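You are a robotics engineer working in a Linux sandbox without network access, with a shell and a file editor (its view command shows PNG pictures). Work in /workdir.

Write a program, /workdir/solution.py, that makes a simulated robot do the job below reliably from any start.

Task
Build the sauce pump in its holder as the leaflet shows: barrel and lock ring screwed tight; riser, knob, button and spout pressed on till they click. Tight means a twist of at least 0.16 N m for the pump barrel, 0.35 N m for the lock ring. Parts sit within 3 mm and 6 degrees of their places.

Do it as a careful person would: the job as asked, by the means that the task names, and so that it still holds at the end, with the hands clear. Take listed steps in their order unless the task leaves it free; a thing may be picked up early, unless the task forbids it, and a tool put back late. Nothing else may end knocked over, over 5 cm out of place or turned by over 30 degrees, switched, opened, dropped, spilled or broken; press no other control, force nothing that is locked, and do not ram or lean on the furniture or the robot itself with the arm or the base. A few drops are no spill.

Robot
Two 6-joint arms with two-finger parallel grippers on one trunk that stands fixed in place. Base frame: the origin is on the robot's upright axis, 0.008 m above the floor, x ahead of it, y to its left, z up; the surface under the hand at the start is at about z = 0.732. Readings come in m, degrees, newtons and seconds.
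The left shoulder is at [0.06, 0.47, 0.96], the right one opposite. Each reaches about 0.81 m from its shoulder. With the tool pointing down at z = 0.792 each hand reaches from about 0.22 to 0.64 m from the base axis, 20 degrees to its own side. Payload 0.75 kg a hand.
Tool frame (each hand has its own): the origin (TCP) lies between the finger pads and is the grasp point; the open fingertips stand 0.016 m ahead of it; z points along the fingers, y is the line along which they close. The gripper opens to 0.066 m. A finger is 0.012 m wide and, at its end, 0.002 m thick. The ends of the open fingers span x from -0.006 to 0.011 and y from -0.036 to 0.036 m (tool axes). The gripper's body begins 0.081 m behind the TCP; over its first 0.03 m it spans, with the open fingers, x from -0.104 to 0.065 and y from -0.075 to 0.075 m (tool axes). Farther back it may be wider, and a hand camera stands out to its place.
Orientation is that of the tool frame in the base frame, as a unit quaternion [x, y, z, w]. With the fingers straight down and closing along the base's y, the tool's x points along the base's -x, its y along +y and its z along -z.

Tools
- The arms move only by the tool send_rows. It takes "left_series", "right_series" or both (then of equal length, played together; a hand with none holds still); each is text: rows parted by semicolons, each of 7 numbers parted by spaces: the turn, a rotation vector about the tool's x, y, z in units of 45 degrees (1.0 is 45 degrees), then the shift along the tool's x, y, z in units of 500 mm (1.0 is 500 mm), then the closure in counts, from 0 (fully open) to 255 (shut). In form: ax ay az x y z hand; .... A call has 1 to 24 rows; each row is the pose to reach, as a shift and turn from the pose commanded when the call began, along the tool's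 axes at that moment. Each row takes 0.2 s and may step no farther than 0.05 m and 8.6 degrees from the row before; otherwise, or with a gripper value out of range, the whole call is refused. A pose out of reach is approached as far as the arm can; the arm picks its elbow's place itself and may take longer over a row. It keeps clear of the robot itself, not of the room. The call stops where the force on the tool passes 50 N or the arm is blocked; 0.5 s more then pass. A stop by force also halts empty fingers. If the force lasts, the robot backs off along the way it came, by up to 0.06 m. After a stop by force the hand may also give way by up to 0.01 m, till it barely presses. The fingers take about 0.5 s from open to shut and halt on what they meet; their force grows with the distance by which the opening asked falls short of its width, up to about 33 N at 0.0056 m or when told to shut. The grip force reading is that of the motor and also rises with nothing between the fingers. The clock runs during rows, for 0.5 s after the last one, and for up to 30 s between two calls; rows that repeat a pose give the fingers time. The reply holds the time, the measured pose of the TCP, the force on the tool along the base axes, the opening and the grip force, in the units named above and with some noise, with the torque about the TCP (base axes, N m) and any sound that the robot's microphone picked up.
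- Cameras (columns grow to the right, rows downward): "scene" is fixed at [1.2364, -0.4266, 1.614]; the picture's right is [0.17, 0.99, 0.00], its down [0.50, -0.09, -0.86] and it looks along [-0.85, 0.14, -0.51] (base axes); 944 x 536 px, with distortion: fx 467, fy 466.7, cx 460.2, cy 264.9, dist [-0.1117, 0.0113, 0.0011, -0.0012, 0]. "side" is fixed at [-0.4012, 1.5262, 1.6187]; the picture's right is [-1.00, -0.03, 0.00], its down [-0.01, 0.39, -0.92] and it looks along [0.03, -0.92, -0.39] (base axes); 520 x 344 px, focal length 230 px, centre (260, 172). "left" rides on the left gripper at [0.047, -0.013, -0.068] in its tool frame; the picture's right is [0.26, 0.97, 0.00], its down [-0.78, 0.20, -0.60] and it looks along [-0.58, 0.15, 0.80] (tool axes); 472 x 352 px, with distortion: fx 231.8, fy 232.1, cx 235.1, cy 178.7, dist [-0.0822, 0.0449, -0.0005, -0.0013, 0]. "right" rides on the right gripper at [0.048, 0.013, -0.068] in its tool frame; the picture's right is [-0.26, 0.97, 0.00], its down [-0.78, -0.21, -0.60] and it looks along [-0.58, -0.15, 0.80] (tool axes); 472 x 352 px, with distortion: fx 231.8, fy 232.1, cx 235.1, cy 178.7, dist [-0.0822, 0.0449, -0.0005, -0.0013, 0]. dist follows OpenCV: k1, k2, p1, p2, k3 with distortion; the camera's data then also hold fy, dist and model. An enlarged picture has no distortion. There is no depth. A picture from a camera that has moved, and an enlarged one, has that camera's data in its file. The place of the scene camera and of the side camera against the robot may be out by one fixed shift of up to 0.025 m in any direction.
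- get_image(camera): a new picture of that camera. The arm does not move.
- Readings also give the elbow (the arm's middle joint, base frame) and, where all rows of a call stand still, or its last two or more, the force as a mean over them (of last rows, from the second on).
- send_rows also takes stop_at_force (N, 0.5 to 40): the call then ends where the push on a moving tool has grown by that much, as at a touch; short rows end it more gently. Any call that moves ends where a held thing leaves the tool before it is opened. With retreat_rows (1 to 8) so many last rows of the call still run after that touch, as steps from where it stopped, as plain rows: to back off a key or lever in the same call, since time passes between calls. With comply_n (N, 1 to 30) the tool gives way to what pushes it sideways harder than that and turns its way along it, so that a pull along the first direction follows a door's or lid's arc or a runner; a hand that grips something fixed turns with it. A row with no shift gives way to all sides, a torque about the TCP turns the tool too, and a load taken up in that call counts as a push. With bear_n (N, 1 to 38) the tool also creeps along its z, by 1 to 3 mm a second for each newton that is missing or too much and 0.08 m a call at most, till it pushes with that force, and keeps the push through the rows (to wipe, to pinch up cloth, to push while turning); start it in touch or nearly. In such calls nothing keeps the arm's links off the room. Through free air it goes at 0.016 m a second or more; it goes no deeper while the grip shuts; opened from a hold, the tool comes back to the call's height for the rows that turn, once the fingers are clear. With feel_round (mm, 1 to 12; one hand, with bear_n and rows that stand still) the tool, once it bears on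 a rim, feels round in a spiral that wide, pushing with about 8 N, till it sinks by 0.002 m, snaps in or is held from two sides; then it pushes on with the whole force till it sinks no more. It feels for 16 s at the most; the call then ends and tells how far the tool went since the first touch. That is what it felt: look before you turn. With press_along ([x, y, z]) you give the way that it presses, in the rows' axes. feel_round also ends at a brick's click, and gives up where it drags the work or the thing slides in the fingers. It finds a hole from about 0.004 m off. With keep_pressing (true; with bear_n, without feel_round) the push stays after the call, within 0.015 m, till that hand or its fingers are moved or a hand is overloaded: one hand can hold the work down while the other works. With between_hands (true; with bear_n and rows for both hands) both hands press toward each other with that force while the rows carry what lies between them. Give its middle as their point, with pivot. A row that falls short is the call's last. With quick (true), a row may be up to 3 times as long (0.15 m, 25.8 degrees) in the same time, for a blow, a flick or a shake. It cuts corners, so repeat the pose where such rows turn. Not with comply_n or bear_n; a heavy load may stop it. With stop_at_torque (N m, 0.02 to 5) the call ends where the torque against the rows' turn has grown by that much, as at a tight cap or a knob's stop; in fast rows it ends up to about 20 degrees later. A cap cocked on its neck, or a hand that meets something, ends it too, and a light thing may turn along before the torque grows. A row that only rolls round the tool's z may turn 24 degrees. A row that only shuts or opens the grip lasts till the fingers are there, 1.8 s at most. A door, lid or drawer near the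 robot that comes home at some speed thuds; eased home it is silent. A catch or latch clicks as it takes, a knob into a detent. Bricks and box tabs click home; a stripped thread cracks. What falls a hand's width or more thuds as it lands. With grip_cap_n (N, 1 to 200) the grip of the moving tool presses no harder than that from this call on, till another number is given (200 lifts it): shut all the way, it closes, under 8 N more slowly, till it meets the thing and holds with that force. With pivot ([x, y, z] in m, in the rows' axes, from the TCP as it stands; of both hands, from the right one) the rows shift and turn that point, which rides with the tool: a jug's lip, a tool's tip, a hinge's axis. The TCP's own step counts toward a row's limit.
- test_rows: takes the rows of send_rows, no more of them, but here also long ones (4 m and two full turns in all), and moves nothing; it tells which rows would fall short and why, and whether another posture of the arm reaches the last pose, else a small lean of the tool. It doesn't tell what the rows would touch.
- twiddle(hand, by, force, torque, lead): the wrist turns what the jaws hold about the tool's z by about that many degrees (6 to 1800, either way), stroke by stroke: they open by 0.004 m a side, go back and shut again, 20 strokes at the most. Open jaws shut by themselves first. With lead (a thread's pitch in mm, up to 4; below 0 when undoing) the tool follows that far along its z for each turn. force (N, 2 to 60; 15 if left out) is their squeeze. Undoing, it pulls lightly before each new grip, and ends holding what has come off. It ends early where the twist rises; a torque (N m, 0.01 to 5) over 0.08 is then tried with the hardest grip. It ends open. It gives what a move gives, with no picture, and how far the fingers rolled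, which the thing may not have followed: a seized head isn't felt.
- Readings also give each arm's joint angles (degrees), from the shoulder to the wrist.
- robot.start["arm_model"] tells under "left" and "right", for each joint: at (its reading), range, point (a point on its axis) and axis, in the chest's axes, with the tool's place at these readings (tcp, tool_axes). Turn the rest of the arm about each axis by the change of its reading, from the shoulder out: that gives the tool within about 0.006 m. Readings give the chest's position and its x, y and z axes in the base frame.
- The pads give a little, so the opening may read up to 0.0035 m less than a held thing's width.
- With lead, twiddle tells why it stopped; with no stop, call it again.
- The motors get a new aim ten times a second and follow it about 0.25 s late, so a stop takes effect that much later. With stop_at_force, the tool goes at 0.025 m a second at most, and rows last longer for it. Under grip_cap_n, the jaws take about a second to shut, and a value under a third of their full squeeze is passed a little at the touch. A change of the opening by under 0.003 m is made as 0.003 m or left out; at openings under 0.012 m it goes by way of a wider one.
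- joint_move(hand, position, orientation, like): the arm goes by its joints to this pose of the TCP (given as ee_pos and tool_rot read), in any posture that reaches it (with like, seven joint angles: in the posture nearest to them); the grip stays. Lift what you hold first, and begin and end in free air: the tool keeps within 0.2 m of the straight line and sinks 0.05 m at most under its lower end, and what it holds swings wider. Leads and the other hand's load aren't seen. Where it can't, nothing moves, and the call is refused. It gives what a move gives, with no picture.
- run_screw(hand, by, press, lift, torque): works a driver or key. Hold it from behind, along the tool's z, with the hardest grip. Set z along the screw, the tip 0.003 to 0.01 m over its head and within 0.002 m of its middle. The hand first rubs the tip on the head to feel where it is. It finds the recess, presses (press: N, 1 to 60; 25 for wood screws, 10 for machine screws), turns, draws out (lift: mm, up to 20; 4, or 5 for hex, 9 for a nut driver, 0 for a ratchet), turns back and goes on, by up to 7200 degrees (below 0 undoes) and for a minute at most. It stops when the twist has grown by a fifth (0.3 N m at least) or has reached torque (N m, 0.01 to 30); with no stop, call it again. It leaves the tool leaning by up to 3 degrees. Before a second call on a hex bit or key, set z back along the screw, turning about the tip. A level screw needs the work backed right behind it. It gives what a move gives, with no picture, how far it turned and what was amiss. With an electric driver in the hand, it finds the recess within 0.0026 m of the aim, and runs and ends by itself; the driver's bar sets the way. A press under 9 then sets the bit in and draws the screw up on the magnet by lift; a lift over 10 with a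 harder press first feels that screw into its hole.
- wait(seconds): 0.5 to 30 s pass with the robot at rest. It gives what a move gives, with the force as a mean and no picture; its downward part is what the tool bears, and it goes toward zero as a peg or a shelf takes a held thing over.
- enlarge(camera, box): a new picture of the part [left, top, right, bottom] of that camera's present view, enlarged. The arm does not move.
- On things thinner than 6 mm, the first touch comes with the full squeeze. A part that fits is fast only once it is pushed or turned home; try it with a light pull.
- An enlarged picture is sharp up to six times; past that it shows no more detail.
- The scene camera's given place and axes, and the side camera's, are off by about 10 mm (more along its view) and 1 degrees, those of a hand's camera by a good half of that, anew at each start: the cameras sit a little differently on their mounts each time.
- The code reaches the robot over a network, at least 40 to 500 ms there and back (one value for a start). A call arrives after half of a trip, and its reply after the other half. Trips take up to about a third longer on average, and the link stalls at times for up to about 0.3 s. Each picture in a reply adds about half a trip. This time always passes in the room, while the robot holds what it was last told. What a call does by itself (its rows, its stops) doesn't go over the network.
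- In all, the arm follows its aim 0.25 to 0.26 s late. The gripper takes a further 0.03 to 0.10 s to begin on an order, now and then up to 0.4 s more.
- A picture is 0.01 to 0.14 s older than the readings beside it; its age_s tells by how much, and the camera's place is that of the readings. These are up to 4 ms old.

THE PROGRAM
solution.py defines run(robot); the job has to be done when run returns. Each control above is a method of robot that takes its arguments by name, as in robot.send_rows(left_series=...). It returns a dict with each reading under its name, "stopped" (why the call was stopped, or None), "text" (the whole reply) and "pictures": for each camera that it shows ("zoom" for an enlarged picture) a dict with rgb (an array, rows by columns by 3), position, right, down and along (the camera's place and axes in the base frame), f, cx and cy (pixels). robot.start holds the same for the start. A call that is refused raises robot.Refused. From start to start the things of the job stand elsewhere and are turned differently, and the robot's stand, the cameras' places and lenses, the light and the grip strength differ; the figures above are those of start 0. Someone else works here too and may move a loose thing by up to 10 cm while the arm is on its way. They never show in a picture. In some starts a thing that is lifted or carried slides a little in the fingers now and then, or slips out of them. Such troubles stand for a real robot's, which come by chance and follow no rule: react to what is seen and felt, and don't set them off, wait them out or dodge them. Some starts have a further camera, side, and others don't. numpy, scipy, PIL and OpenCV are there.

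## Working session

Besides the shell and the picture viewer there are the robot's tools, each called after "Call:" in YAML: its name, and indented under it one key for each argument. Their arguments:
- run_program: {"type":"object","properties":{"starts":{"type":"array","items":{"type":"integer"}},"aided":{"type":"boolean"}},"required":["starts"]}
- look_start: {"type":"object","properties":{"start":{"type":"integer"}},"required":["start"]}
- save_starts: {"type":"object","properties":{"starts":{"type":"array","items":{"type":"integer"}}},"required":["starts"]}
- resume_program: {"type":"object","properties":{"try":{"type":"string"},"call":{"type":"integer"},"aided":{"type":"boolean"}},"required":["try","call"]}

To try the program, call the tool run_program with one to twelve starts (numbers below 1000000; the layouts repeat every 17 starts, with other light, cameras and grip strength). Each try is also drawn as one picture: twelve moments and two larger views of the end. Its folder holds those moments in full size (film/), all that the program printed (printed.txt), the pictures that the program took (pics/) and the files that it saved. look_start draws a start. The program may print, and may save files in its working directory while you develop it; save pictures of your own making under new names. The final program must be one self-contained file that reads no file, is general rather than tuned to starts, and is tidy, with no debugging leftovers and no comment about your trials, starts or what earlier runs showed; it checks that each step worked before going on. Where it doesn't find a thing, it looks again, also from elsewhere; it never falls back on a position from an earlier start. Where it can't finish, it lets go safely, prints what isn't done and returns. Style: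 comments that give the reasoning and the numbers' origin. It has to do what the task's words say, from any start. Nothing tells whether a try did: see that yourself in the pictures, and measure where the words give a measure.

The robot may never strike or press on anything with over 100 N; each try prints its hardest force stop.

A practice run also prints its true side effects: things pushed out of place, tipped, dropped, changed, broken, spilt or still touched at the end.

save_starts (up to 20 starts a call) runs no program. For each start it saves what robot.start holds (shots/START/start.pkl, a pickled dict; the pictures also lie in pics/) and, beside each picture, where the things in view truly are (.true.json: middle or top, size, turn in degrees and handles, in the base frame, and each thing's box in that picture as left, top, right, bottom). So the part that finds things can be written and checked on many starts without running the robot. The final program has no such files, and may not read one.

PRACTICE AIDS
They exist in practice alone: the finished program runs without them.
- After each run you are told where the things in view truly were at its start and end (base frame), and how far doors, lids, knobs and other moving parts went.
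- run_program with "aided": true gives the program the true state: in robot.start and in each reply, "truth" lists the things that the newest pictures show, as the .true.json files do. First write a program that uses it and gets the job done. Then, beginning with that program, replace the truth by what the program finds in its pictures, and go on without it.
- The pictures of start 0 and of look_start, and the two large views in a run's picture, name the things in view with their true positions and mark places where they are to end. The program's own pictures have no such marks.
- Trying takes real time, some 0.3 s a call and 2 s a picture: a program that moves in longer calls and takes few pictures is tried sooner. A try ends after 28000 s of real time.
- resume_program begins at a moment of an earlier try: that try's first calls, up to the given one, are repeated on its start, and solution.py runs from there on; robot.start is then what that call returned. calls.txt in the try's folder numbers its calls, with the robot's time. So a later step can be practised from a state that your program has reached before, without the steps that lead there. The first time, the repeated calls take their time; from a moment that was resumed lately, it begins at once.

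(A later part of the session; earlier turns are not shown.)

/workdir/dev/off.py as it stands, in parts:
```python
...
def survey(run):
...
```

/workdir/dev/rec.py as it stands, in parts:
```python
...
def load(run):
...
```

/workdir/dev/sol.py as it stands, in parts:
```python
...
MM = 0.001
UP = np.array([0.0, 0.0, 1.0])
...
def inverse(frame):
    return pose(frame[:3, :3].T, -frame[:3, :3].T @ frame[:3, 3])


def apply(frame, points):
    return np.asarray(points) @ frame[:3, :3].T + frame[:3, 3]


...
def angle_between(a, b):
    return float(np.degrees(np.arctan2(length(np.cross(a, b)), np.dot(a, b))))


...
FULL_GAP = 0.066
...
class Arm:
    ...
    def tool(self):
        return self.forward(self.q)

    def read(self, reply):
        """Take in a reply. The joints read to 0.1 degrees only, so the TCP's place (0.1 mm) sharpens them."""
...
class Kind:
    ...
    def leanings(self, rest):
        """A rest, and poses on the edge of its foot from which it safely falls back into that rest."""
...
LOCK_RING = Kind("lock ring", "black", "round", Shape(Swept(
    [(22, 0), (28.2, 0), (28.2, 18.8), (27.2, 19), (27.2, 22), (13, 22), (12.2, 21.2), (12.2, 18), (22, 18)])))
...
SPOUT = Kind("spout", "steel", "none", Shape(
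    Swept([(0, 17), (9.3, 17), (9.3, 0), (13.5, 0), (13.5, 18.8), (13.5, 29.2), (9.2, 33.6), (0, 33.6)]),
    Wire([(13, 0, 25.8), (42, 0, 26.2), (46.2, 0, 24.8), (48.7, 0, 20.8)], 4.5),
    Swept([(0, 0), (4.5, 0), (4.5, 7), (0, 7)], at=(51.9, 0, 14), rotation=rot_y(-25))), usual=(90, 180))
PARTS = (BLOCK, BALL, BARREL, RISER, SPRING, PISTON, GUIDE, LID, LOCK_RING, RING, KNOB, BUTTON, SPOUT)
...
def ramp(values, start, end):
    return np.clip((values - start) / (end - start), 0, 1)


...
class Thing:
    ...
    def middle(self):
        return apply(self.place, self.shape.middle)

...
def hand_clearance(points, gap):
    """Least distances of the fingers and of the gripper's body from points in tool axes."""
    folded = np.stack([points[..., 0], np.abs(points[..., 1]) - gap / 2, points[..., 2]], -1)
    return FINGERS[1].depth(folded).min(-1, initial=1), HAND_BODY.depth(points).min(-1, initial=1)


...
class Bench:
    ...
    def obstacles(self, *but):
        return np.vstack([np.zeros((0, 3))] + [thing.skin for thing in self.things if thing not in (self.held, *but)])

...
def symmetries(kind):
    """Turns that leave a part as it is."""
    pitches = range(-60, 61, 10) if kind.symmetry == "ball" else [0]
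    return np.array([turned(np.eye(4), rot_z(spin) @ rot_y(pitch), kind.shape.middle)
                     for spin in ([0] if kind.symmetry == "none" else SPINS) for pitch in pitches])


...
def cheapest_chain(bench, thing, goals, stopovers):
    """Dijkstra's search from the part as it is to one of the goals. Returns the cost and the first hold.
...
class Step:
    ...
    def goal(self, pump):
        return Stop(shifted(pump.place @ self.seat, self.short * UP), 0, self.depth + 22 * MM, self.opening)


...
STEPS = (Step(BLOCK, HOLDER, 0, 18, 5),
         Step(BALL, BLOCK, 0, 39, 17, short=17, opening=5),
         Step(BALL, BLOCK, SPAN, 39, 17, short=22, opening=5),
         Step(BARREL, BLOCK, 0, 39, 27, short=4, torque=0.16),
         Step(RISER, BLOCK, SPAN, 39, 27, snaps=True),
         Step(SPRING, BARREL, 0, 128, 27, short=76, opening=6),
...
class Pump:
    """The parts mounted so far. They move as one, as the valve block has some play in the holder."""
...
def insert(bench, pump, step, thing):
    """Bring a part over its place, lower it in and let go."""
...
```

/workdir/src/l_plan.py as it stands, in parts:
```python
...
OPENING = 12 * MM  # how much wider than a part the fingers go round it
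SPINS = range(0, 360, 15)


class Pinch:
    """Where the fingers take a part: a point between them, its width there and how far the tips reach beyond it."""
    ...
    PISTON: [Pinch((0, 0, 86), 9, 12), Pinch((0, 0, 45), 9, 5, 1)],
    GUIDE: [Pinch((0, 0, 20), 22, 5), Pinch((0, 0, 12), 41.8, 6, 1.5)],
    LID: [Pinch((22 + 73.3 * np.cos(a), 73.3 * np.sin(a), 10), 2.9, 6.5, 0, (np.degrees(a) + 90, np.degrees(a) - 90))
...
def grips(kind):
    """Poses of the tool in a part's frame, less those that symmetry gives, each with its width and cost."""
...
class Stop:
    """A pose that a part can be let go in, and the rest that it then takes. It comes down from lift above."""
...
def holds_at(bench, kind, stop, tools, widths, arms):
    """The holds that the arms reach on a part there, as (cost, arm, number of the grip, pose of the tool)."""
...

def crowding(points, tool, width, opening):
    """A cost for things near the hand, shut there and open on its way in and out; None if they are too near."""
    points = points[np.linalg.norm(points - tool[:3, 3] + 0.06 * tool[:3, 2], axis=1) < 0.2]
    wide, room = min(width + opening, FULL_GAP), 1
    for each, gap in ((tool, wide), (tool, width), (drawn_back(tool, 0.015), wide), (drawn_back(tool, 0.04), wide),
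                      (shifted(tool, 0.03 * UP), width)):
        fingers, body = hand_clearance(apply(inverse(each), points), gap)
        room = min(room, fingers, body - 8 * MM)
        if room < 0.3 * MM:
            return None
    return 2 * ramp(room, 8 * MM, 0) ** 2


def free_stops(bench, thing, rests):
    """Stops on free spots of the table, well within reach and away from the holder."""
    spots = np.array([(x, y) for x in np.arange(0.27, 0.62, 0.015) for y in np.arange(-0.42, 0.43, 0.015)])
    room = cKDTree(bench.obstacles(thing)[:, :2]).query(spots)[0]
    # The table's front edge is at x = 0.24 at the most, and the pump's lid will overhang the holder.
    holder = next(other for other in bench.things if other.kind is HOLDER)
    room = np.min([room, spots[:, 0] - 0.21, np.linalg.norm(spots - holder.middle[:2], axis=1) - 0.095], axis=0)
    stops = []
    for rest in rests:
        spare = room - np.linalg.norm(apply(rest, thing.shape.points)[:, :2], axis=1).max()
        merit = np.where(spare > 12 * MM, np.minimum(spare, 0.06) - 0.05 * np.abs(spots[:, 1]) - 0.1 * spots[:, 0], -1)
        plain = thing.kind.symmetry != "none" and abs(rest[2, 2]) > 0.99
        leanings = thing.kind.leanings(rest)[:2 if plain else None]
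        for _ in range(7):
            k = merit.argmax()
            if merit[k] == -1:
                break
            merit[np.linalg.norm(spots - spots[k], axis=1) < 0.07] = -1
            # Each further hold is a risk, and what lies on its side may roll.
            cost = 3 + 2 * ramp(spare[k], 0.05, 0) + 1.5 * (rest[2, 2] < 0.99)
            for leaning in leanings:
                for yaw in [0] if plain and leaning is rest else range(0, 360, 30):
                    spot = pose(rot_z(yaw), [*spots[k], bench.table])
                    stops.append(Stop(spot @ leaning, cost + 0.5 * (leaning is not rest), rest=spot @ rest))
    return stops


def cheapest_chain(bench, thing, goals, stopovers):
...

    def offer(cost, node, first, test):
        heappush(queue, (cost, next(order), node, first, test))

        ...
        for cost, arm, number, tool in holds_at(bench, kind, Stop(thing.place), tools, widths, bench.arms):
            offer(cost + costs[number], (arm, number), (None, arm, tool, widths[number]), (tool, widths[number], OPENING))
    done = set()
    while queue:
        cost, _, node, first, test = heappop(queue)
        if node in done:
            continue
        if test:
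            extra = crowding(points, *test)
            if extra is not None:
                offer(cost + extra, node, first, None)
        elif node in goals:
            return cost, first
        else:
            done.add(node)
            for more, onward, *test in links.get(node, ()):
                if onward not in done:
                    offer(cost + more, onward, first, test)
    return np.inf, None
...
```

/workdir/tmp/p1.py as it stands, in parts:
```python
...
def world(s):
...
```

```bash
cd /workdir && cat src/n_build.py; cat dev/prelude.py dev/exp_d.py dev/build.py tmp/p1.py
```

```text
# ---------------------------------------------------------------- building the pump

class Step:
    """How a part goes into the pump, in millimetres in the pump's frame.

    Its foot passes the first rim at the height mouth and ends at seat; the landmark is the part that shows where.
    It is let go short above the seat: there its thread begins, or the fingers can follow no farther.
    """

    def __init__(self, kind, landmark, x, mouth, seat, short=0, opening=12, snaps=False, torque=0.0, rubs=(0, 0)):
        self.kind, self.landmark, self.snaps, self.torque = kind, landmark, snaps, torque
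        self.seat = pose(position=np.array([x, 0, seat]) * MM)
        self.depth, self.short, self.opening = (mouth - seat - short) * MM, short * MM, opening * MM
        self.rubbing = (np.array(rubs) - seat) * MM

    def goal(self, pump):
        return Stop(shifted(pump.place @ self.seat, self.short * UP), 0, self.depth + 22 * MM, self.opening)


# The order is the leaflet's.
STEPS = (Step(BLOCK, HOLDER, 0, 18, 5),
         Step(BALL, BLOCK, 0, 39, 17, short=17, opening=5),
         Step(BALL, BLOCK, SPAN, 39, 17, short=22, opening=5),
         Step(BARREL, BLOCK, 0, 39, 27, short=4, torque=0.16),
         Step(RISER, BLOCK, SPAN, 39, 27, snaps=True),
         Step(SPRING, BARREL, 0, 128, 27, short=76, opening=6),
         Step(PISTON, BARREL, 0, 128, 72),
         Step(GUIDE, BARREL, 0, 178, 118, rubs=(131, 163)),
         Step(LID, GUIDE, 0, 178, 112),
         Step(LOCK_RING, GUIDE, 0, 178, 115, short=6, torque=0.35),
         Step(RING, LOCK_RING, 0, 178, 142),
         Step(RING, LOCK_RING, 0, 178, 151),
         Step(KNOB, RING, 0, 178, 167, snaps=True),
         Step(BUTTON, KNOB, 0, 190, 185, snaps=True),
         Step(SPOUT, RISER, SPAN, 136, 119, snaps=True))
PITCH = 2 * MM
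HOLD_DOWN = 12  # newtons that keep the loose valve block in its holder while a thread is turned
TURNING_HEIGHT = {BARREL: 86 * MM, LOCK_RING: 21 * MM}  # where the TCP sets the pads on the part's widest ring


class Pump:
    """The parts mounted so far. They move as one, as the valve block has some play in the holder."""

    def __init__(self, holder):
        self.holder, self.parts = holder, []
        self.place = pose(rot_z(bearing(holder.place[:3, 0])), holder.place[:3, 3])

    def part(self, kind):
        return [thing for thing in (self.holder, *self.parts) if thing.kind is kind][-1]

    def move(self, change):
        self.place = change @ self.place
        for thing in self.parts:
            thing.place = change @ thing.place


def peek(bench, thing, marks):
    """Take a close-up of these points of a thing, moving the hand aside just so far that its load does not hide them."""
    arm, points, choices = bench.working, bench.obstacles(), []
    room = min(bench.clearance(arm, arm.q, points), SAFE) - 5 * MM
    for reach, heading in [(0, 0), *product((0.02, 0.04, 0.06, 0.09, 0.12), range(0, 360, 30))]:
        q, fine = arm.solve(shifted(arm.tool, rot_z(heading) @ [reach, 0, 0]))
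        if fine and bench.clearance(arm, q, points) > room:
            view = View(arm.lens, arm, q - arm.offset)
            hiders = view.hiders + bench.hiders(thing, bench.held) + [(bench.held.shape, view.tool @ bench.grip)]
            hidden = [shape.hides(apply(inverse(place), marks), apply(inverse(place), view.eye)) for shape, place in hiders]
            shown = (view.contains(view.project(marks), 8) & ~np.any(hidden, axis=0)).mean()
            again = any(length(view.eye - other.eye) < 15 * MM for other in thing.views)
            choices.append((shown - 4 * reach - 0.05 * strain(q) - 0.5 * again, q, shown, reach))
    _, q, shown, reach = max(choices, key=lambda choice: choice[0])
    log(" peek", round(shown, 2), reach)
    arm.follow(arm.arc(arm.q, q, 15 * MM))
    bench.held.place = arm.tool @ bench.grip
    thing.views.append(arm.close_up(marks, 1.5))


def locate_mouth(bench, pump, step):
    """Measure the pump's place from the posture that will mount the part, so that the arm's own errors cancel."""
    landmark, mouth = pump.part(step.landmark), apply(pump.place @ step.seat, (step.short + step.depth) * UP)
    away = np.linalg.norm((landmark.skin - mouth) * [1, 1, 3], axis=1)
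    marks, landmark.views = landmark.skin[away < away.min() + 15 * MM], []
    for _ in range(3):
        peek(bench, landmark, marks[::len(marks) // 40 + 1])
        turn = 0.7 if landmark.kind.symmetry == "none" else 0.001
        place, share = fit(landmark.shape, landmark.place, landmark.views[-1:], (1.5, 1.5, 0.7, 0.001, 0.001, turn),
                           hiders=bench.hiders(landmark))
        log(" mouth", round(share, 2), (place[:3, 3] - landmark.place[:3, 3]) / MM)
        if share > FOUND:
            change, landmark.place = place @ inverse(landmark.place), landmark.place
            pump.move(change)
            landmark.place = place
            return change
    raise Trouble(f"the {step.landmark.name} does not show where it should")


def snap_home(bench, place):
    """Press the held part ever harder until it is heard to snap in. A push fit takes up to about 32 N."""
    for force in range(8, 45, 6):
        glide(bench, place, [height_over(bench, place) - 1 * MM] * 3, force)
        if bench.working.snaps:
            trace()
            return
    trace()
    raise Trouble("it does not click")


def insert(bench, pump, step, thing):
    """Bring a part over its place, lower it in and let go."""
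    place = bring(bench, thing, [step.goal(pump)])
    arm = bench.working
    place = locate_mouth(bench, pump, step) @ place
    arm.move(shifted(place, (step.depth + 18 * MM) * UP) @ inverse(bench.grip), 12 * MM)
    arm.settle(shifted(place, (step.depth + 4 * MM) * UP) @ inverse(bench.grip), -UP, 0.8 * MM, bench.grip[:3, 3])
    arm.snaps = 0
    falls = step.short and not step.torque
    place = feed(bench, place, 1 * MM if falls else -4 * MM, step.rubbing)
    if step.snaps:
        snap_home(bench, place)
    log(" release", true(thing.kind.name))
    let_go(bench, step.opening)


def longest_stroke(bench, thing):
    """The arm and its poses, 4 degrees apart, that turn a mounted part farthest clockwise.

    An upright hand only rolls its wrist. Where the arms are too short for that, a leaning hand circles the part.
    """
    points, centre, best = bench.obstacles(thing), apply(thing.place, TURNING_HEIGHT[thing.kind] * UP), (0, None, None)
    for arm, lean, roll in product(bench.arms, range(0, 41, 5), (0, 180)):
        tools = np.array([tool_pose(centre, -heading, lean, roll) for heading in range(0, 720, 4)])
        q, fine = arm.solve([tools, drawn_back(tools, 22 * MM)])
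        good = fine.all(0) & (strain(q).max(0) < 1.2)
        good[1:] &= np.abs(np.diff(q[0], axis=0)).max(1) < 0.3
        for run in np.split(np.arange(len(tools)), np.nonzero(~good)[0]):
            run = run[1:73]
            merit = len(run) * np.exp(-lean / 30 - strain(q[0, run]).sum() / (len(run) + 1))
            if merit > best[0] and all(crowding(points, tool, FULL_GAP) is not None for tool in tools[run[::4]]):
                best = merit, arm, tools[run]
    if best[1] is None:
        raise Trouble("no hand can turn it")
    return best[1:]


def turn(arm, first, span, left, torque):
    """Turn the gripped part by up to span degrees. Returns how far it went and whether it is tight.

    The twist is read between short calls, as a stop on torque misses a thread that is tight from the outset.
    The calls get shorter still when few degrees of the thread are left.
    """
    # The joints' friction shows in the reading, the more so the more the hand leans.
    friction = 0.1 + 0.35 * length(first[:2, 2])
    start, width, angle, firm = shifted(first, (arm.tool[2, 3] - first[2, 3]) * UP), arm.gap, 0, 0
    arm.bear([start] * 2, HOLD_DOWN)
    while angle < span and firm < 2:
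        step = 1 if arm.moment[2] > friction + 0.15 else np.clip(left - angle - 20, 4, 32)
        angles = np.linspace(angle, min(angle + step, span), int(step / 4) + 2)[1:]
        tools = [shifted(turned(start, rot_z(-each), start[:3, 3]), -PITCH * each / 360 * UP) for each in angles]
        arm.bear(tools, HOLD_DOWN)
        angle, firm = angles[-1], firm + 1 if arm.moment[2] > torque + friction + 0.12 else 0
        _tr.append(f"{angle:.0f}:{arm.moment[2]:.2f}/{arm.force[2]:.0f}/{distance(arm.tool, tools[-1])[1]:.1f}/{distance(arm.tool, tools[-1])[0] / MM:.1f}{extra(arm)}")
        if abs(arm.gap - width) > 2 * MM or length((arm.tool - tools[-1])[:2, 3]) > 4 * MM:
            break
    trace()
    arm.bear([arm.tool] * 2, 0)
    return angle, firm >= 2


def screw(bench, step, thing):
    """Turn a part that stands on its thread until it is tight, stroke by stroke."""
    arm, tools = longest_stroke(bench, thing)
    log(" stroke", arm.name, len(tools) * 4, "lean", round(angle_between(tools[0][:3, 2], -UP)), np.degrees(arm.solve(tools[[0, -1]])[0]).round().tolist())
    left = 360 * step.short / PITCH
    arm.want_gap(FULL_GAP)
    bench.travel(arm, arm.postures(drawn_back(tools[0], 22 * MM)))
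    while left > -720:
        first = shifted(tools[0], (PITCH * max(left, 0) / 360 - step.short) * UP)
        arm.settle(first, first[:3, 2], 1.5 * MM)
        arm.set_gap(0)
        angle, tight = turn(arm, first, 4 * len(tools) - 4, left, step.torque)
        left -= angle
        arm.set_gap(FULL_GAP)
        arm.move(drawn_back(arm.tool, 22 * MM), 8 * MM)
        if tight:
            log(" tight", left, true(thing.kind.name))
            return
        arm.follow(arm.postures(drawn_back(tools[:int(angle / 4) + 1:2][::-1], 22 * MM)))
    raise Trouble("it does not get tight")


def mount(bench, pump, step):
    thing = next(thing for thing in bench.things if thing.kind is step.kind and thing not in pump.parts)
    for _ in range(4):
        try:
            insert(bench, pump, step, thing)
            break
        except Lost as e:
            log('LOST',e); a=bench.working; p=apply(a.tool@bench.grip,thing.shape.middle) if bench.held else thing.middle; bench.held=None; bench.things.remove(thing); a.want_gap(.066); a.move(drawn_back(a.tool,.03)); thing=find_again(bench,step.kind,p); log('found',thing.middle,true(step.kind.name))
    thing.place = shifted(pump.place @ step.seat, (step.short if step.torque else 0) * UP)
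    pump.parts.append(thing)
    if step.torque:
        checkpoint(bench, 'screw_' + step.kind.name.split()[0])
        screw(bench, step, thing)
        thing.place = pump.place @ step.seat
    bench.snap(bench.working, thing)
    place, share = fit(thing.shape, thing.place, thing.views, (2, 2, 2, 2, 2, 2), hiders=bench.hiders(thing))
    log(" after", round(share, 2), fmt(inverse(thing.place) @ place), true(thing.kind.name))


import sys,time,pickle,glob
sys.path.insert(0,'/workdir/dev')
import rec
from rec import Rec
np.set_printoptions(linewidth=200,suppress=True,precision=2)
def _log(*a):
    with open('log.txt','a') as f: print(f'[{REC.calls}]',*a,file=f)
builtins.LOG=_log
def begin(robot,state=None):
    global REC
    REC=Rec(robot)
    if state is None: return Bench(REC)
    S=rec.load_state(glob.glob('/workdir/runs/'+state)[0],globals(),REC); REC.calls=S['calls']; REC.truth=S['truth']
    for a in S['b'].arms:
        a.snaps=0
        if not hasattr(a,'doubt'): a.doubt,a.stickiness=np.full(6,8.),np.ones(6)
    return S['b']
def checkpoint(b,name='state'):
    for t in b.things:
        t.views=t.views[-4:]
        for v in t.views: v.__dict__.pop('edges',None)
    rec.save_state(dict(b=b,truth=REC.truth,calls=REC.calls),name+'.pkl',globals()); log('checkpoint',name)
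def true(name): return [(x['centre'],x['yaw'],x['tilt'],x['foot_top_z']) for x in REC.latest if name in x['name']]
def one(b,k,n=0): return [t for t in b.things if t.kind is k][n]
def fmt(P): return f'{P[:3,3]*1e3} {np.degrees(rotvec(P[:3,:3]))}'
def miss(a,T): return f'{(a.tool[:3,3]-T[:3,3])*1e3} {np.degrees(rotvec(a.tool[:3,:3]@T[:3,:3].T))}'
def extra(a): return ' | '.join(l for l in a.reply['text'].split('\n') if not l.startswith(('left_','right_','chest','time_s','head')) and 'joints allow' not in l)
def show(b,a,name): 
    import cv2; cv2.imwrite(name+'.png',a.picture().rgb[...,::-1])
_tr=[]
def trace(b=None,P=None):
    if b is None:
        log(' path',' '.join(_tr)); _tr.clear(); return
    a=b.working; d=((a.tool@b.grip)[:3,3]-P[:3,3])*1e3
    _tr.append(f'({d[0]:.1f} {d[1]:.1f} {d[2]:.1f} F{a.force[2]:.0f}){extra(a)}')
def run(robot):
    b=begin(robot,'038_start17/screw_lock.pkl'); pump=b.pump; s=STEPS[9]; th=pump.parts[-1]; th.place=shifted(pump.place@s.seat,.006*UP)
    screw(b,s,th); th.place=pump.place@s.seat; checkpoint(b,'s9')
    for k,s in list(enumerate(STEPS))[10:]:
        log('STEP',s.kind.name); mount(b,pump,s); checkpoint(b,f's{k}')
"""python3 dev/build.py [main file]: concatenates src/*.py (and an experiment's main) into solution.py and dev/sol.py"""
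import sys,glob
src=''.join(open(f).read() for f in sorted(glob.glob('/workdir/src/*.py')))
src+='\n\nimport builtins\ndef log(*a): getattr(builtins,"LOG",print)(*a)\n'
open('/workdir/dev/sol.py','w').write(src)
if len(sys.argv)>1:
    src+=open('/workdir/dev/prelude.py').read()+open(sys.argv[1]).read()
open('/workdir/solution.py','w').write(src)
import sys; sys.path.insert(0,'/workdir/dev')
from off import *
import builtins; builtins.LOG=lambda *a:None
def world(s):
    run=glob.glob(f'/workdir/runs/01[13]_start{s}')[0]; arms,views,t,truth=survey(run); G=pickle.load(open(run+'/guess.pkl','rb'))
    b=Bench.__new__(Bench); b.arms,b.table,b.things,b.held,b.working=arms,t,[],None,None
    for k in (HOLDER,BOARD,LEAFLET,DISH): 
        g,r=G[k.name]; b.things+=[Thing(k,g[i][1]) for i in r[:k.count]]
    for k in PARTS:
        for x in [x for x in truth if k.name in x['name']][:k.count]:
            tilt=x.get('tilt',0); g,r=G[k.name]
            if k in(BLOCK,LID) : P=g[r[0]][1]
            elif k is SPOUT: P=g[r[0]][1] if r else k.usual_rests()[0]
            elif k in(BARREL,RISER): P=pose(rot_z(x['yaw'])@rot_y(tilt)) if not r else g[r[0]][1]
            else: P=np.eye(4)
            th=Thing(k,P); m=np.array(x['centre']); m[2]=max(m[2],t+(th.middle-th.skin)[:,2].max()) if m[2]-t-(th.middle-th.skin)[:,2].max()>.0035 else t+(th.middle-th.skin)[:,2].max(); th.place=shifted(th.place,m-th.middle); b.things.append(th)
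    return b
if __name__=='__main__':
  for s in map(int,sys.argv[1:]):
    b=world(s); pump=Pump(b.things[0]); H=pump.place; out=f'{s} ({H[0,3]:.2f},{H[1,3]:.2f}):'; t0=time.time()
    for st in STEPS:
            k=st.kind; th=next(t for t in b.things if t.kind is k and t not in pump.parts); goal=st.goal(pump); o=''
            for _ in range(8):
                c,f=cheapest_chain(b,th,[goal],[])
                if c>4: c,f=cheapest_chain(b,th,[goal],free_stops(b,th,k.rests))
                if f is None: o+='FAIL'; c0=99; break
                if not o: o=f'{c:.0f}:'; c0=c
                stop,arm,tool,w=f; lean=angle_between(tool[:3,2],-UP)
                if stop is None: b.held,b.grip,b.width,b.working=th,inverse(tool)@th.place,w,arm; o+=f'{arm.name[0].upper()}{lean:.0f}'
                else:
                    b.held=None; o+=f'>{lean:.0f}'
                    if stop is goal: break
                    th.place=k.like(stop.rest); o+=('u' if stop.rest[2,2]>.9 else 'l')+("'" if abs(stop.rest-stop.place).max()>1e-6 else '')
            b.held=None; th.place=pump.place@st.seat; pump.parts.append(th)
            if c0>4.5 or k in(BARREL,RISER): out+=f' {k.name.split()[0 if k is LOCK_RING else -1][:4]} {o}'
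            if st.torque:
                try: a,T=longest_stroke(b,th); out+=f' [{a.name[0]}{angle_between(T[0][:3,2],-UP):.0f} {4*len(T)}]'
                except Trouble: out+=' [NOTURN]'
    print(out,f'{time.time()-t0:.0f}s',flush=True)
```

```bash
cd /workdir && sed -i 's/crowding(points, tool, FULL_GAP) is not None/crowding(points, tool, FULL_GAP, 0) is not None/' src/n_build.py && python3 dev/build.py && export OMP_NUM_THREADS=1 && (python3 tmp/p1.py 17 18 19 20 21 22 23 24 25 > tmp/pa.txt 2>&1 & python3 tmp/p1.py 26 27 28 29 30 31 32 33 > tmp/pb.txt 2>&1; wait); cat tmp/pa.txt tmp/pb.txt
```

```text
Still running in the background as job /tmp/bash_jobs.1000/682f099ade1d (pid 3692).
```

View /workdir/start0/pics/000_scene.png

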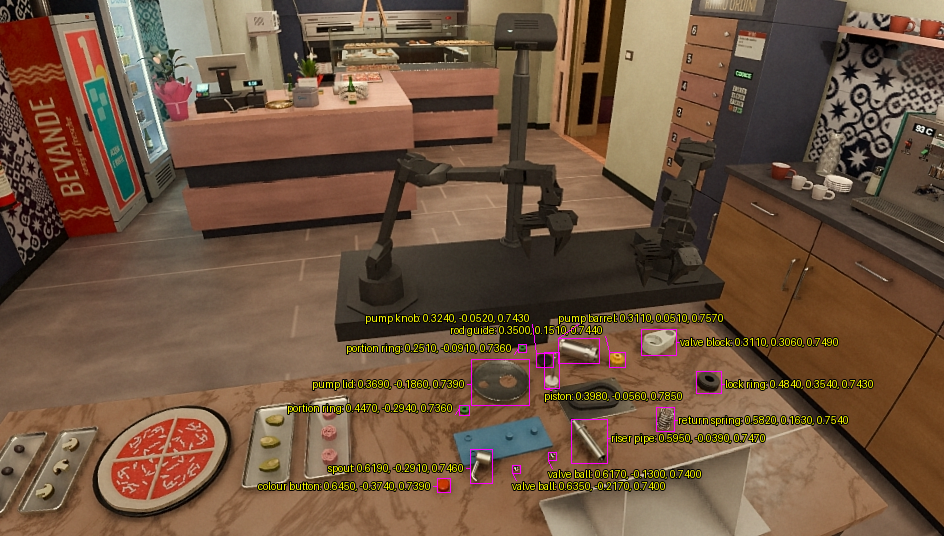

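```bash
cd /workdir && cat tmp/pa.txt tmp/pb.txt; ps aux --sort=-%cpu | head -5; free -m
```

```text
17 (0.47,0.06): barr 4:L36>50 [l0 288] pipe 4:R37>50 [l0 288] butt 5:R30>30 spou 10:R40>50uR20>20 33s
18 (0.49,0.00): barr 4:L36>50 [l25 112] pipe FAIL guid FAIL [l25 108] spou FAIL 20s
19 (0.46,0.13): barr 4:L36>50 [l0 288] pipe 4:R37>50 [l0 288] butt 6:R30>30uL0>0 spou 8:R40>50uL0>0 54s
20 (0.47,0.22): barr 4:L26>60 [l0 288] pipe 10:L13>39l'R37>50 [l0 288] spou FAIL 24s
21 (0.48,0.03): bloc 7:L10>10uL10>10 barr 4:R36>50 [l15 136] pipe 14:R27>23lR37>50 guid FAIL [l15 128] spou 15:L20>8l'L40>50uR20>20 88s
22 (0.48,0.09): ball FAIL barr 4:L26>60 [l0 288] pipe 5:R37>50 [l0 288] butt 5:R0>0uL10>10 spou 24:L50>50lR40>50lL40>50 220s
23 (0.49,-0.02): barr 4:L36>50 [r20 124] pipe 4:R37>50 guid FAIL [r20 120] spou 18:R28>21l'R40>50uR10>10 111s
26 (0.46,-0.05): bloc FAIL barr 4:L36>50 [r0 288] pipe FAIL [r0 288] spou 8:R40>50uR0>0 34s
27 (0.46,-0.15): barr 4:L36>50 [r0 288] pipe 13:L31>1l'R37>50 lock 6:L50>50 [r0 288] spou FAIL 22s
28 (0.51,-0.15): barr 4:R36>50 [r0 288] pipe 8:R3>3lR37>50 [r0 288] knob FAIL spou 8:R40>50uR0>0 39s
29 (0.50,0.01): barr 6:L26>60 [l25 104] pipe FAIL guid FAIL [l30 112] spou 8:R40>50uR20>20 39s
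30 (0.50,0.00): barr 4:L36>50 [l25 100] pipe 7:L31>60 guid FAIL lock FAIL [l30 112] spou 11:R20>53u'R10>10 34s
31 (0.48,0.14): barr 4:L36>50 [l0 288] pipe FAIL guid 5:L20>20uL0>0 [l0 288] spou 15:R30>30lL40>50 91s
32 (0.50,-0.02): bloc 8:L10>16u'L30>30 barr 4:R26>60 [r25 120] pipe 8:R31>60 guid FAIL [r25 120] spou 8:R40>50uR10>10 31s
33 (0.49,0.07): barr 4:L36>50 [l5 172] pipe 5:R27>60 guid 7:L20>20uL10>10 [l10 160] ring 5:R40>40 butt 5:R40>40 spou FAIL 20s
USER       PID %CPU %MEM    VSZ   RSS TTY      STAT START   TIME COMMAND
root         1  0.2  0.3  65676 13804 ?        S<Ll 07:06   0:21 /process_api --firecracker-init --addr 0.0.0.0:2024 --max-ws-buffer-size 32768 --block-local-connections --log-vsock-port 5002 --control-vsock-port 5001 --listen-vsock-port 2024 --tcp-readiness-only --auth-required
root       406  0.2  0.0      0     0 ?        I    07:06   0:17 [kdamond.0]
               total        used        free      shared  buff/cache   available
Mem:            3984         662        3187          13         356        3322
Swap:              0           0           0
```

```bash
cd /workdir && kill -- -$(cat /tmp/bash_jobs.1000/682f099ade1d/pid) 2>/dev/null; python3 - <<'E'
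import re
p='/workdir/src/l_plan.py'; s=open(p).read()
a=s.index('def crowding('); b=s.index('def free_stops(')
s=s[:a]+'''def elbow_room(points, tool, width, opening):
    """The least distance of these points from the hand, shut there and open on its way in and out."""
    local, wide, room = apply(inverse(tool), points), min(width + opening, FULL_GAP), 1
    local = local[(local[:, 2] < 0.03) & ((local[:, 2] < -0.05) | np.all(np.abs(local[:, :2]) < 0.07, axis=1))]
    for shift, gap in ((0, wide), (0, width), (0.015 * UP, wide), (0.04 * UP, wide), (-0.03 * tool[2, :3], width)):
        fingers, body = hand_clearance(local + shift, gap)
        room = min(room, fingers, body - 8 * MM)
        if room < GRAZE or not len(local):
            break
    return room


def crowding(room):
    return 2 * ramp(room, 8 * MM, 0) ** 2 + 12 * ramp(room, 0.3 * MM, GRAZE)


'''+s[b:]
s=s.replace('''SPINS = range(0, 360, 15)
''','''GRAZE = -1.5 * MM  # as a last resort the fingers may brush a neighbour by this much
SPINS = range(0, 360, 15)
''')
s=s.replace('''            extra = crowding(points, *test)
            if extra is not None:
                offer(cost + extra, node, first, None)''','''            room = elbow_room(near(*test[0][:2, 3].round(1)), *test)
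            if room > GRAZE:
                offer(cost + crowding(room), node, first, None)''')
s=s.replace('''    def offer(cost, node, first, test):''','''    @cache
    def near(x, y):
        return points[np.linalg.norm(points[:, :2] - [x, y], axis=1) < 0.18 + 2 * (points[:, 2] - bench.table)]

    def offer(cost, node, first, test):''')
s=s.replace("GUIDE: [Pinch((0, 0, 20), 22, 5), ","GUIDE: [Pinch((0, 0, 20), 22, 5), Pinch((0, 0, 21), 22, 4, 0.3), Pinch((0, 0, 21.5), 22, 3, 0.7),\n            ")
open(p,'w').write(s)
p='/workdir/src/n_build.py'; s=open(p).read()
s=s.replace("crowding(points, tool, FULL_GAP, 0) is not None","elbow_room(points, tool, FULL_GAP, 0) > 0")
open(p,'w').write(s)
p='/workdir/tmp/p1.py'; s=open(p).read()
s=s.replace("if f is None: o+='FAIL'; c0=99; break","if f is None: o+='FAIL'+diag(b,th,goal); c0=99; break")
s=s.replace("if not o: o=f'{c:.0f}:'; c0=c","if not o: o=f'{c:.0f}:'+(diag(b,th,goal) if c>12 else ''); c0=c")
s=s.replace("if __name__","""def diag(b,th,goal):
    T,W,C=grips(th.kind); o=[]
    for st in (Stop(th.place),goal):
        H=holds_at(b,th.kind,st,T,W,b.arms); pts=b.obstacles(th)
        if not H: o.append('unreach'); continue
        r=[elbow_room(pts,h[3],W[h[2]],st.opening) for h in H]; h=H[int(np.argmax(r))]
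        who=min([t for t in b.things if t is not th],key=lambda t:elbow_room(t.skin,h[3],W[h[2]],st.opening)).kind.name.split()[-1]
        o.append(f'{len(H)}h {min(max(r),.02)*1e3:.1f} {who}')
    return '{'+';'.join(o)+f' @{th.middle[0]:.2f},{th.middle[1]:.2f}'+'}'
if __name__""")
open(p,'w').write(s)
E
python3 dev/build.py && export OMP_NUM_THREADS=1 && (timeout 500 python3 tmp/p1.py 17 18 19 20 21 22 23 24 > tmp/pa.txt 2>&1 & timeout 500 python3 tmp/p1.py 25 26 27 28 29 30 31 32 33 > tmp/pb.txt 2>&1; wait); cat tmp/pa.txt tmp/pb.txt
```

```text
17 (0.47,0.06): barr 4:L36>50 [l0 288] pipe 4:R37>50 [l0 288] butt 5:R30>30 spou 10:R40>50uR20>20 42s
18 (0.49,0.00): barr 4:L36>50 [l25 112] pipe FAIL{11h 20.0 leaflet;200h 20.0 leaflet @0.67,-0.30} [l25 108] spou FAIL{3h -24.2 pipe;142h 5.0 pipe @0.55,0.00} 10s
19 (0.46,0.13): barr 4:L36>50 [l0 288] pipe 4:R37>50 [l0 288] butt 6:R30>30uL0>0 spou 8:R40>50uL0>0 61s
20 (0.47,0.22): barr 4:L26>60 [l0 288] pipe 10:L13>39l'R37>50 [l0 288] spou 32:{8h -1.5 lid;207h 4.9 pipe @0.64,0.16}L28>21l'R40>50uL0>0 71s
21 (0.48,0.03): bloc 7:L10>10uL10>10 barr 4:R36>50 [l15 136] pipe 13:{70h 0.4 holder;189h 20.0 lid @0.44,-0.05}R15>3lR37>50 [l15 128] spou 15:{15h 20.0 lid;148h 5.0 pipe @0.61,0.11}L20>8l'L40>50uR20>20 107s
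25 (0.50,-0.02): bloc 8:R0>0uR20>20 barr 7:L30>60 [r25 120] pipe 11:R33>33lR37>50 lock FAIL{unreach;116h 7.0 barrel @0.63,0.02} [r25 112] knob FAIL{10h -1.7 lid;119h 16.9 ring @0.65,-0.10} spou 11:R22>52u'R10>10 54s
26 (0.46,-0.05): bloc 11:R0>0 barr 4:L36>50 [r0 288] pipe 15:{77h -0.5 holder;261h 20.0 leaflet @0.46,-0.08}R52>40 [r0 288] spou 8:R40>50uR0>0 25s
27 (0.46,-0.15): barr 4:L36>50 [r0 288] pipe 13:{40h 6.8 piston;271h 20.0 leaflet @0.43,-0.08}L31>1l'R37>50 lock 6:L50>50 [r0 288] spou FAIL{20h -11.4 lid;232h 5.0 pipe @0.57,-0.18} 11s
28 (0.51,-0.15): barr 4:R36>50 [r0 288] pipe 8:R3>3lR37>50 [r0 288] knob FAIL{29h -16.3 lid;170h 16.9 ring @0.64,-0.15} spou 8:R40>50uR0>0 31s
29 (0.50,0.01): barr 6:L26>60 [l25 104] pipe FAIL{unreach;185h 20.0 leaflet @0.65,-0.07} [l30 112] spou 8:R40>50uR20>20 36s
30 (0.50,0.00): barr 4:L36>50 [l25 100] pipe 7:L31>60 lock FAIL{6h -12.9 lid;112h 7.0 barrel @0.63,-0.05} [l30 112] spou 11:R20>53u'R10>10 38s
31 (0.48,0.14): barr 4:L36>50 [l0 288] pipe FAIL{unreach;224h 20.0 lid @0.60,-0.06} [l0 288] spou 15:{59h 8.1 holder;168h 5.0 pipe @0.45,0.04}R30>30lL40>50 154s
32 (0.50,-0.02): bloc 8:L10>16u'L30>30 barr 4:R26>60 [r25 120] pipe 8:R31>60 [r25 120] spou 8:R40>50uR10>10 26s
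33 (0.49,0.07): barr 4:L36>50 [l5 172] pipe 5:R27>60 [l10 160] ring 5:R40>40 butt 5:R40>40 spou FAIL{unreach;138h 5.0 pipe @0.72,-0.26} 15s
```

```bash
cd /workdir && export OMP_NUM_THREADS=1 && cat > tmp/p2.py <<'E'
import sys; sys.path.insert(0,'/workdir/tmp')
from p1 import *
import cProfile,pstats
b=world(25); th=[t for t in b.things if t.kind is LOCK_RING][0]; print(th.place[:3,3],b.table,[np.hypot(*(th.middle-a.shoulder)[:2]) for a in b.arms])
for k in PARTS: t0=time.time(); g=grips(k); print(k.name,len(g[0]),len(symmetries(k)),[round(angle_between(r[:3,2],UP)) for r in k.rests],[len(k.leanings(r)) for r in k.rests],round(time.time()-t0,1))
b=world(19); pump=Pump(b.things[0]); th=[t for t in b.things if t.kind is SPOUT][0]
pr=cProfile.Profile(); pr.enable(); S=free_stops(b,th,SPOUT.rests); print(len(S)); print(cheapest_chain(b,th,[STEPS[-1].goal(pump)],S)[0]); pr.disable()
pstats.Stats(pr).sort_stats('cumtime').print_stats(8)
E
python3 tmp/p2.py 2>&1 | cut -c1-150 | grep -v "^$"
```

```text
[0.62700879 0.016      0.73371924] 0.7336274435348461 [np.float64(0.7263642337009717), np.float64(0.7467831010407239)]
valve block 107 1 [0, 90, 90, 180, 51, 133] [5, 5, 5, 5, 3, 3] 0.2
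valve ball 2 312 [0] [1] 0.0
pump barrel 52 24 [0, 86, 180] [1, 3, 5] 0.1
riser pipe 43 24 [0, 87] [1, 3] 0.1
return spring 72 24 [0, 90] [5, 3] 0.1
piston 50 24 [0, 99] [5, 3] 0.0
rod guide 65 24 [0, 69, 136, 180] [5, 2, 2, 5] 0.1
pump lid 306 1 [0] [5] 1.9
lock ring 36 24 [0, 180] [5, 5] 0.0
portion ring 72 24 [0] [5] 0.0
pump knob 36 24 [0, 56, 180] [5, 4, 5] 0.0
colour button 72 24 [0, 90, 180] [5, 2, 5] 0.0
spout 1002 1 [0, 134, 90, 90, 180] [5, 3, 5, 5, 5] 1.0
1932
8.403846244693751
         2732526 function calls in 4.069 seconds
   Ordered by: cumulative time
   List reduced from 180 to 8 due to restriction <8>
   ncalls  tottime  percall  cumtime  percall filename:lineno(function)
        1    0.831    0.831    3.702    3.702 /workdir/dev/sol.py:1549(cheapest_chain)
     1934    0.294    0.000    1.862    0.001 /workdir/dev/sol.py:1482(holds_at)
     3868    0.505    0.000    1.081    0.000 /workdir/dev/sol.py:153(solve)
     6792    0.015    0.000    0.873    0.000 /workdir/dev/sol.py:627(depth)
    80934    0.841    0.000    0.841    0.000 {method 'reduce' of 'numpy.ufunc' objects}
      688    0.037    0.000    0.739    0.001 /workdir/dev/sol.py:1506(elbow_room)
     3352    0.014    0.000    0.647    0.000 /workdir/dev/sol.py:1154(hand_clearance)
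    16760    0.130    0.000    0.532    0.000 /workdir/dev/sol.py:614(depth)
```

```bash
cd /workdir && export OMP_NUM_THREADS=1 && cat > tmp/p2.py <<'E'
import sys; sys.path.insert(0,'/workdir/tmp')
from p1 import *
S=pickle.load(open(glob.glob('/workdir/shots/*/start.pkl')[0],'rb'))
m=S['arm_model']['left']; print(m.keys() if hasattr(m,'keys') else type(m))
print([j['range'] for j in m['joints']])
for s in range(17,34):
    run=glob.glob(f'/workdir/runs/01[13]_start{s}')[0]; arms,views,t,truth=survey(run)
    o=[]
    for x in truth:
        d=min(np.hypot(x['centre'][0]-.06,x['centre'][1]-y) for y in(.47,-.47))
        if d>.665: o.append(f"{x['name']} {d:.3f}")
    print(s,[round(np.degrees(a.offset[1]),1) for a in arms],o)
E
python3 tmp/p2.py 2>&1 | cut -c1-250 | grep -v "^$"
```

```text
dict_keys(['at', 'range', 'point', 'axis', 'slides', 'tcp', 'tool_axes'])
Traceback (most recent call last):
  File "/workdir/tmp/p2.py", line 5, in <module>
    print([j['range'] for j in m['joints']])
                               ~^^^^^^^^^^
KeyError: 'joints'
```

```bash
cd /workdir && export OMP_NUM_THREADS=1 && sed -i "s/print(\[j\['range'\] for j in m\['joints'\]\])/print(m['range'])/" tmp/p2.py; python3 tmp/p2.py 2>&1 | cut -c1-250 | grep -v "^$" | sed 's/np.float64//g'
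```

```text
dict_keys(['at', 'range', 'point', 'axis', 'slides', 'tcp', 'tool_axes'])
[[-175.0, 175.0], [-104.0, 70.0], [0.0, 0.0], [2.0, 178.0], [-175.0, 175.0], [-105.0, 126.0], [-175.0, 175.0]]
17 [(0.3), (0.4)] ['riser pipe 0.682', 'pump leaflet 0.862']
18 [(0.0), (0.4)] ['spout 0.675', 'pump leaflet 0.793']
19 [(-0.0), (0.1)] ['colour button 0.666', 'pump leaflet 0.785']
20 [(-0.0), (-0.1)] ['pump leaflet 0.752']
21 [(0.3), (0.1)] ['pump leaflet 0.854']
22 [(0.5), (0.3)] ['riser pipe 0.688', 'pump leaflet 0.798']
23 [(0.4), (0.1)] ['valve ball 0.693', 'rod guide 0.704', 'pump knob 0.713', 'pump leaflet 0.883']
24 [(0.1), (0.1)] ['lock ring 0.723', 'colour button 0.690', 'pump leaflet 0.875']
25 [(0.2), (-0.1)] ['riser pipe 0.678', 'lock ring 0.726', 'pump knob 0.693', 'pump leaflet 0.886']
26 [(-0.1), (0.2)] ['pump leaflet 0.839']
27 [(0.1), (0.4)] ['lock ring 0.686', 'pump knob 0.710', 'pump leaflet 0.801']
28 [(-0.1), (0.3)] ['piston 0.703', 'pump leaflet 0.882']
29 [(0.2), (-0.1)] ['return spring 0.692', 'rod guide 0.671', 'riser pipe 0.711', 'pump leaflet 0.899']
30 [(0.4), (0.1)] ['lock ring 0.708', 'pump leaflet 0.877']
31 [(0.1), (0.1)] ['riser pipe 0.677', 'pump leaflet 0.828']
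32 [(-0.2), (0.1)] ['valve ball 0.668', 'valve ball 0.677', 'lock ring 0.691', 'pump leaflet 0.816']
33 [(0.1), (-0.1)] ['piston 0.676', 'colour button 0.696', 'spout 0.693', 'pump leaflet 0.722']
```

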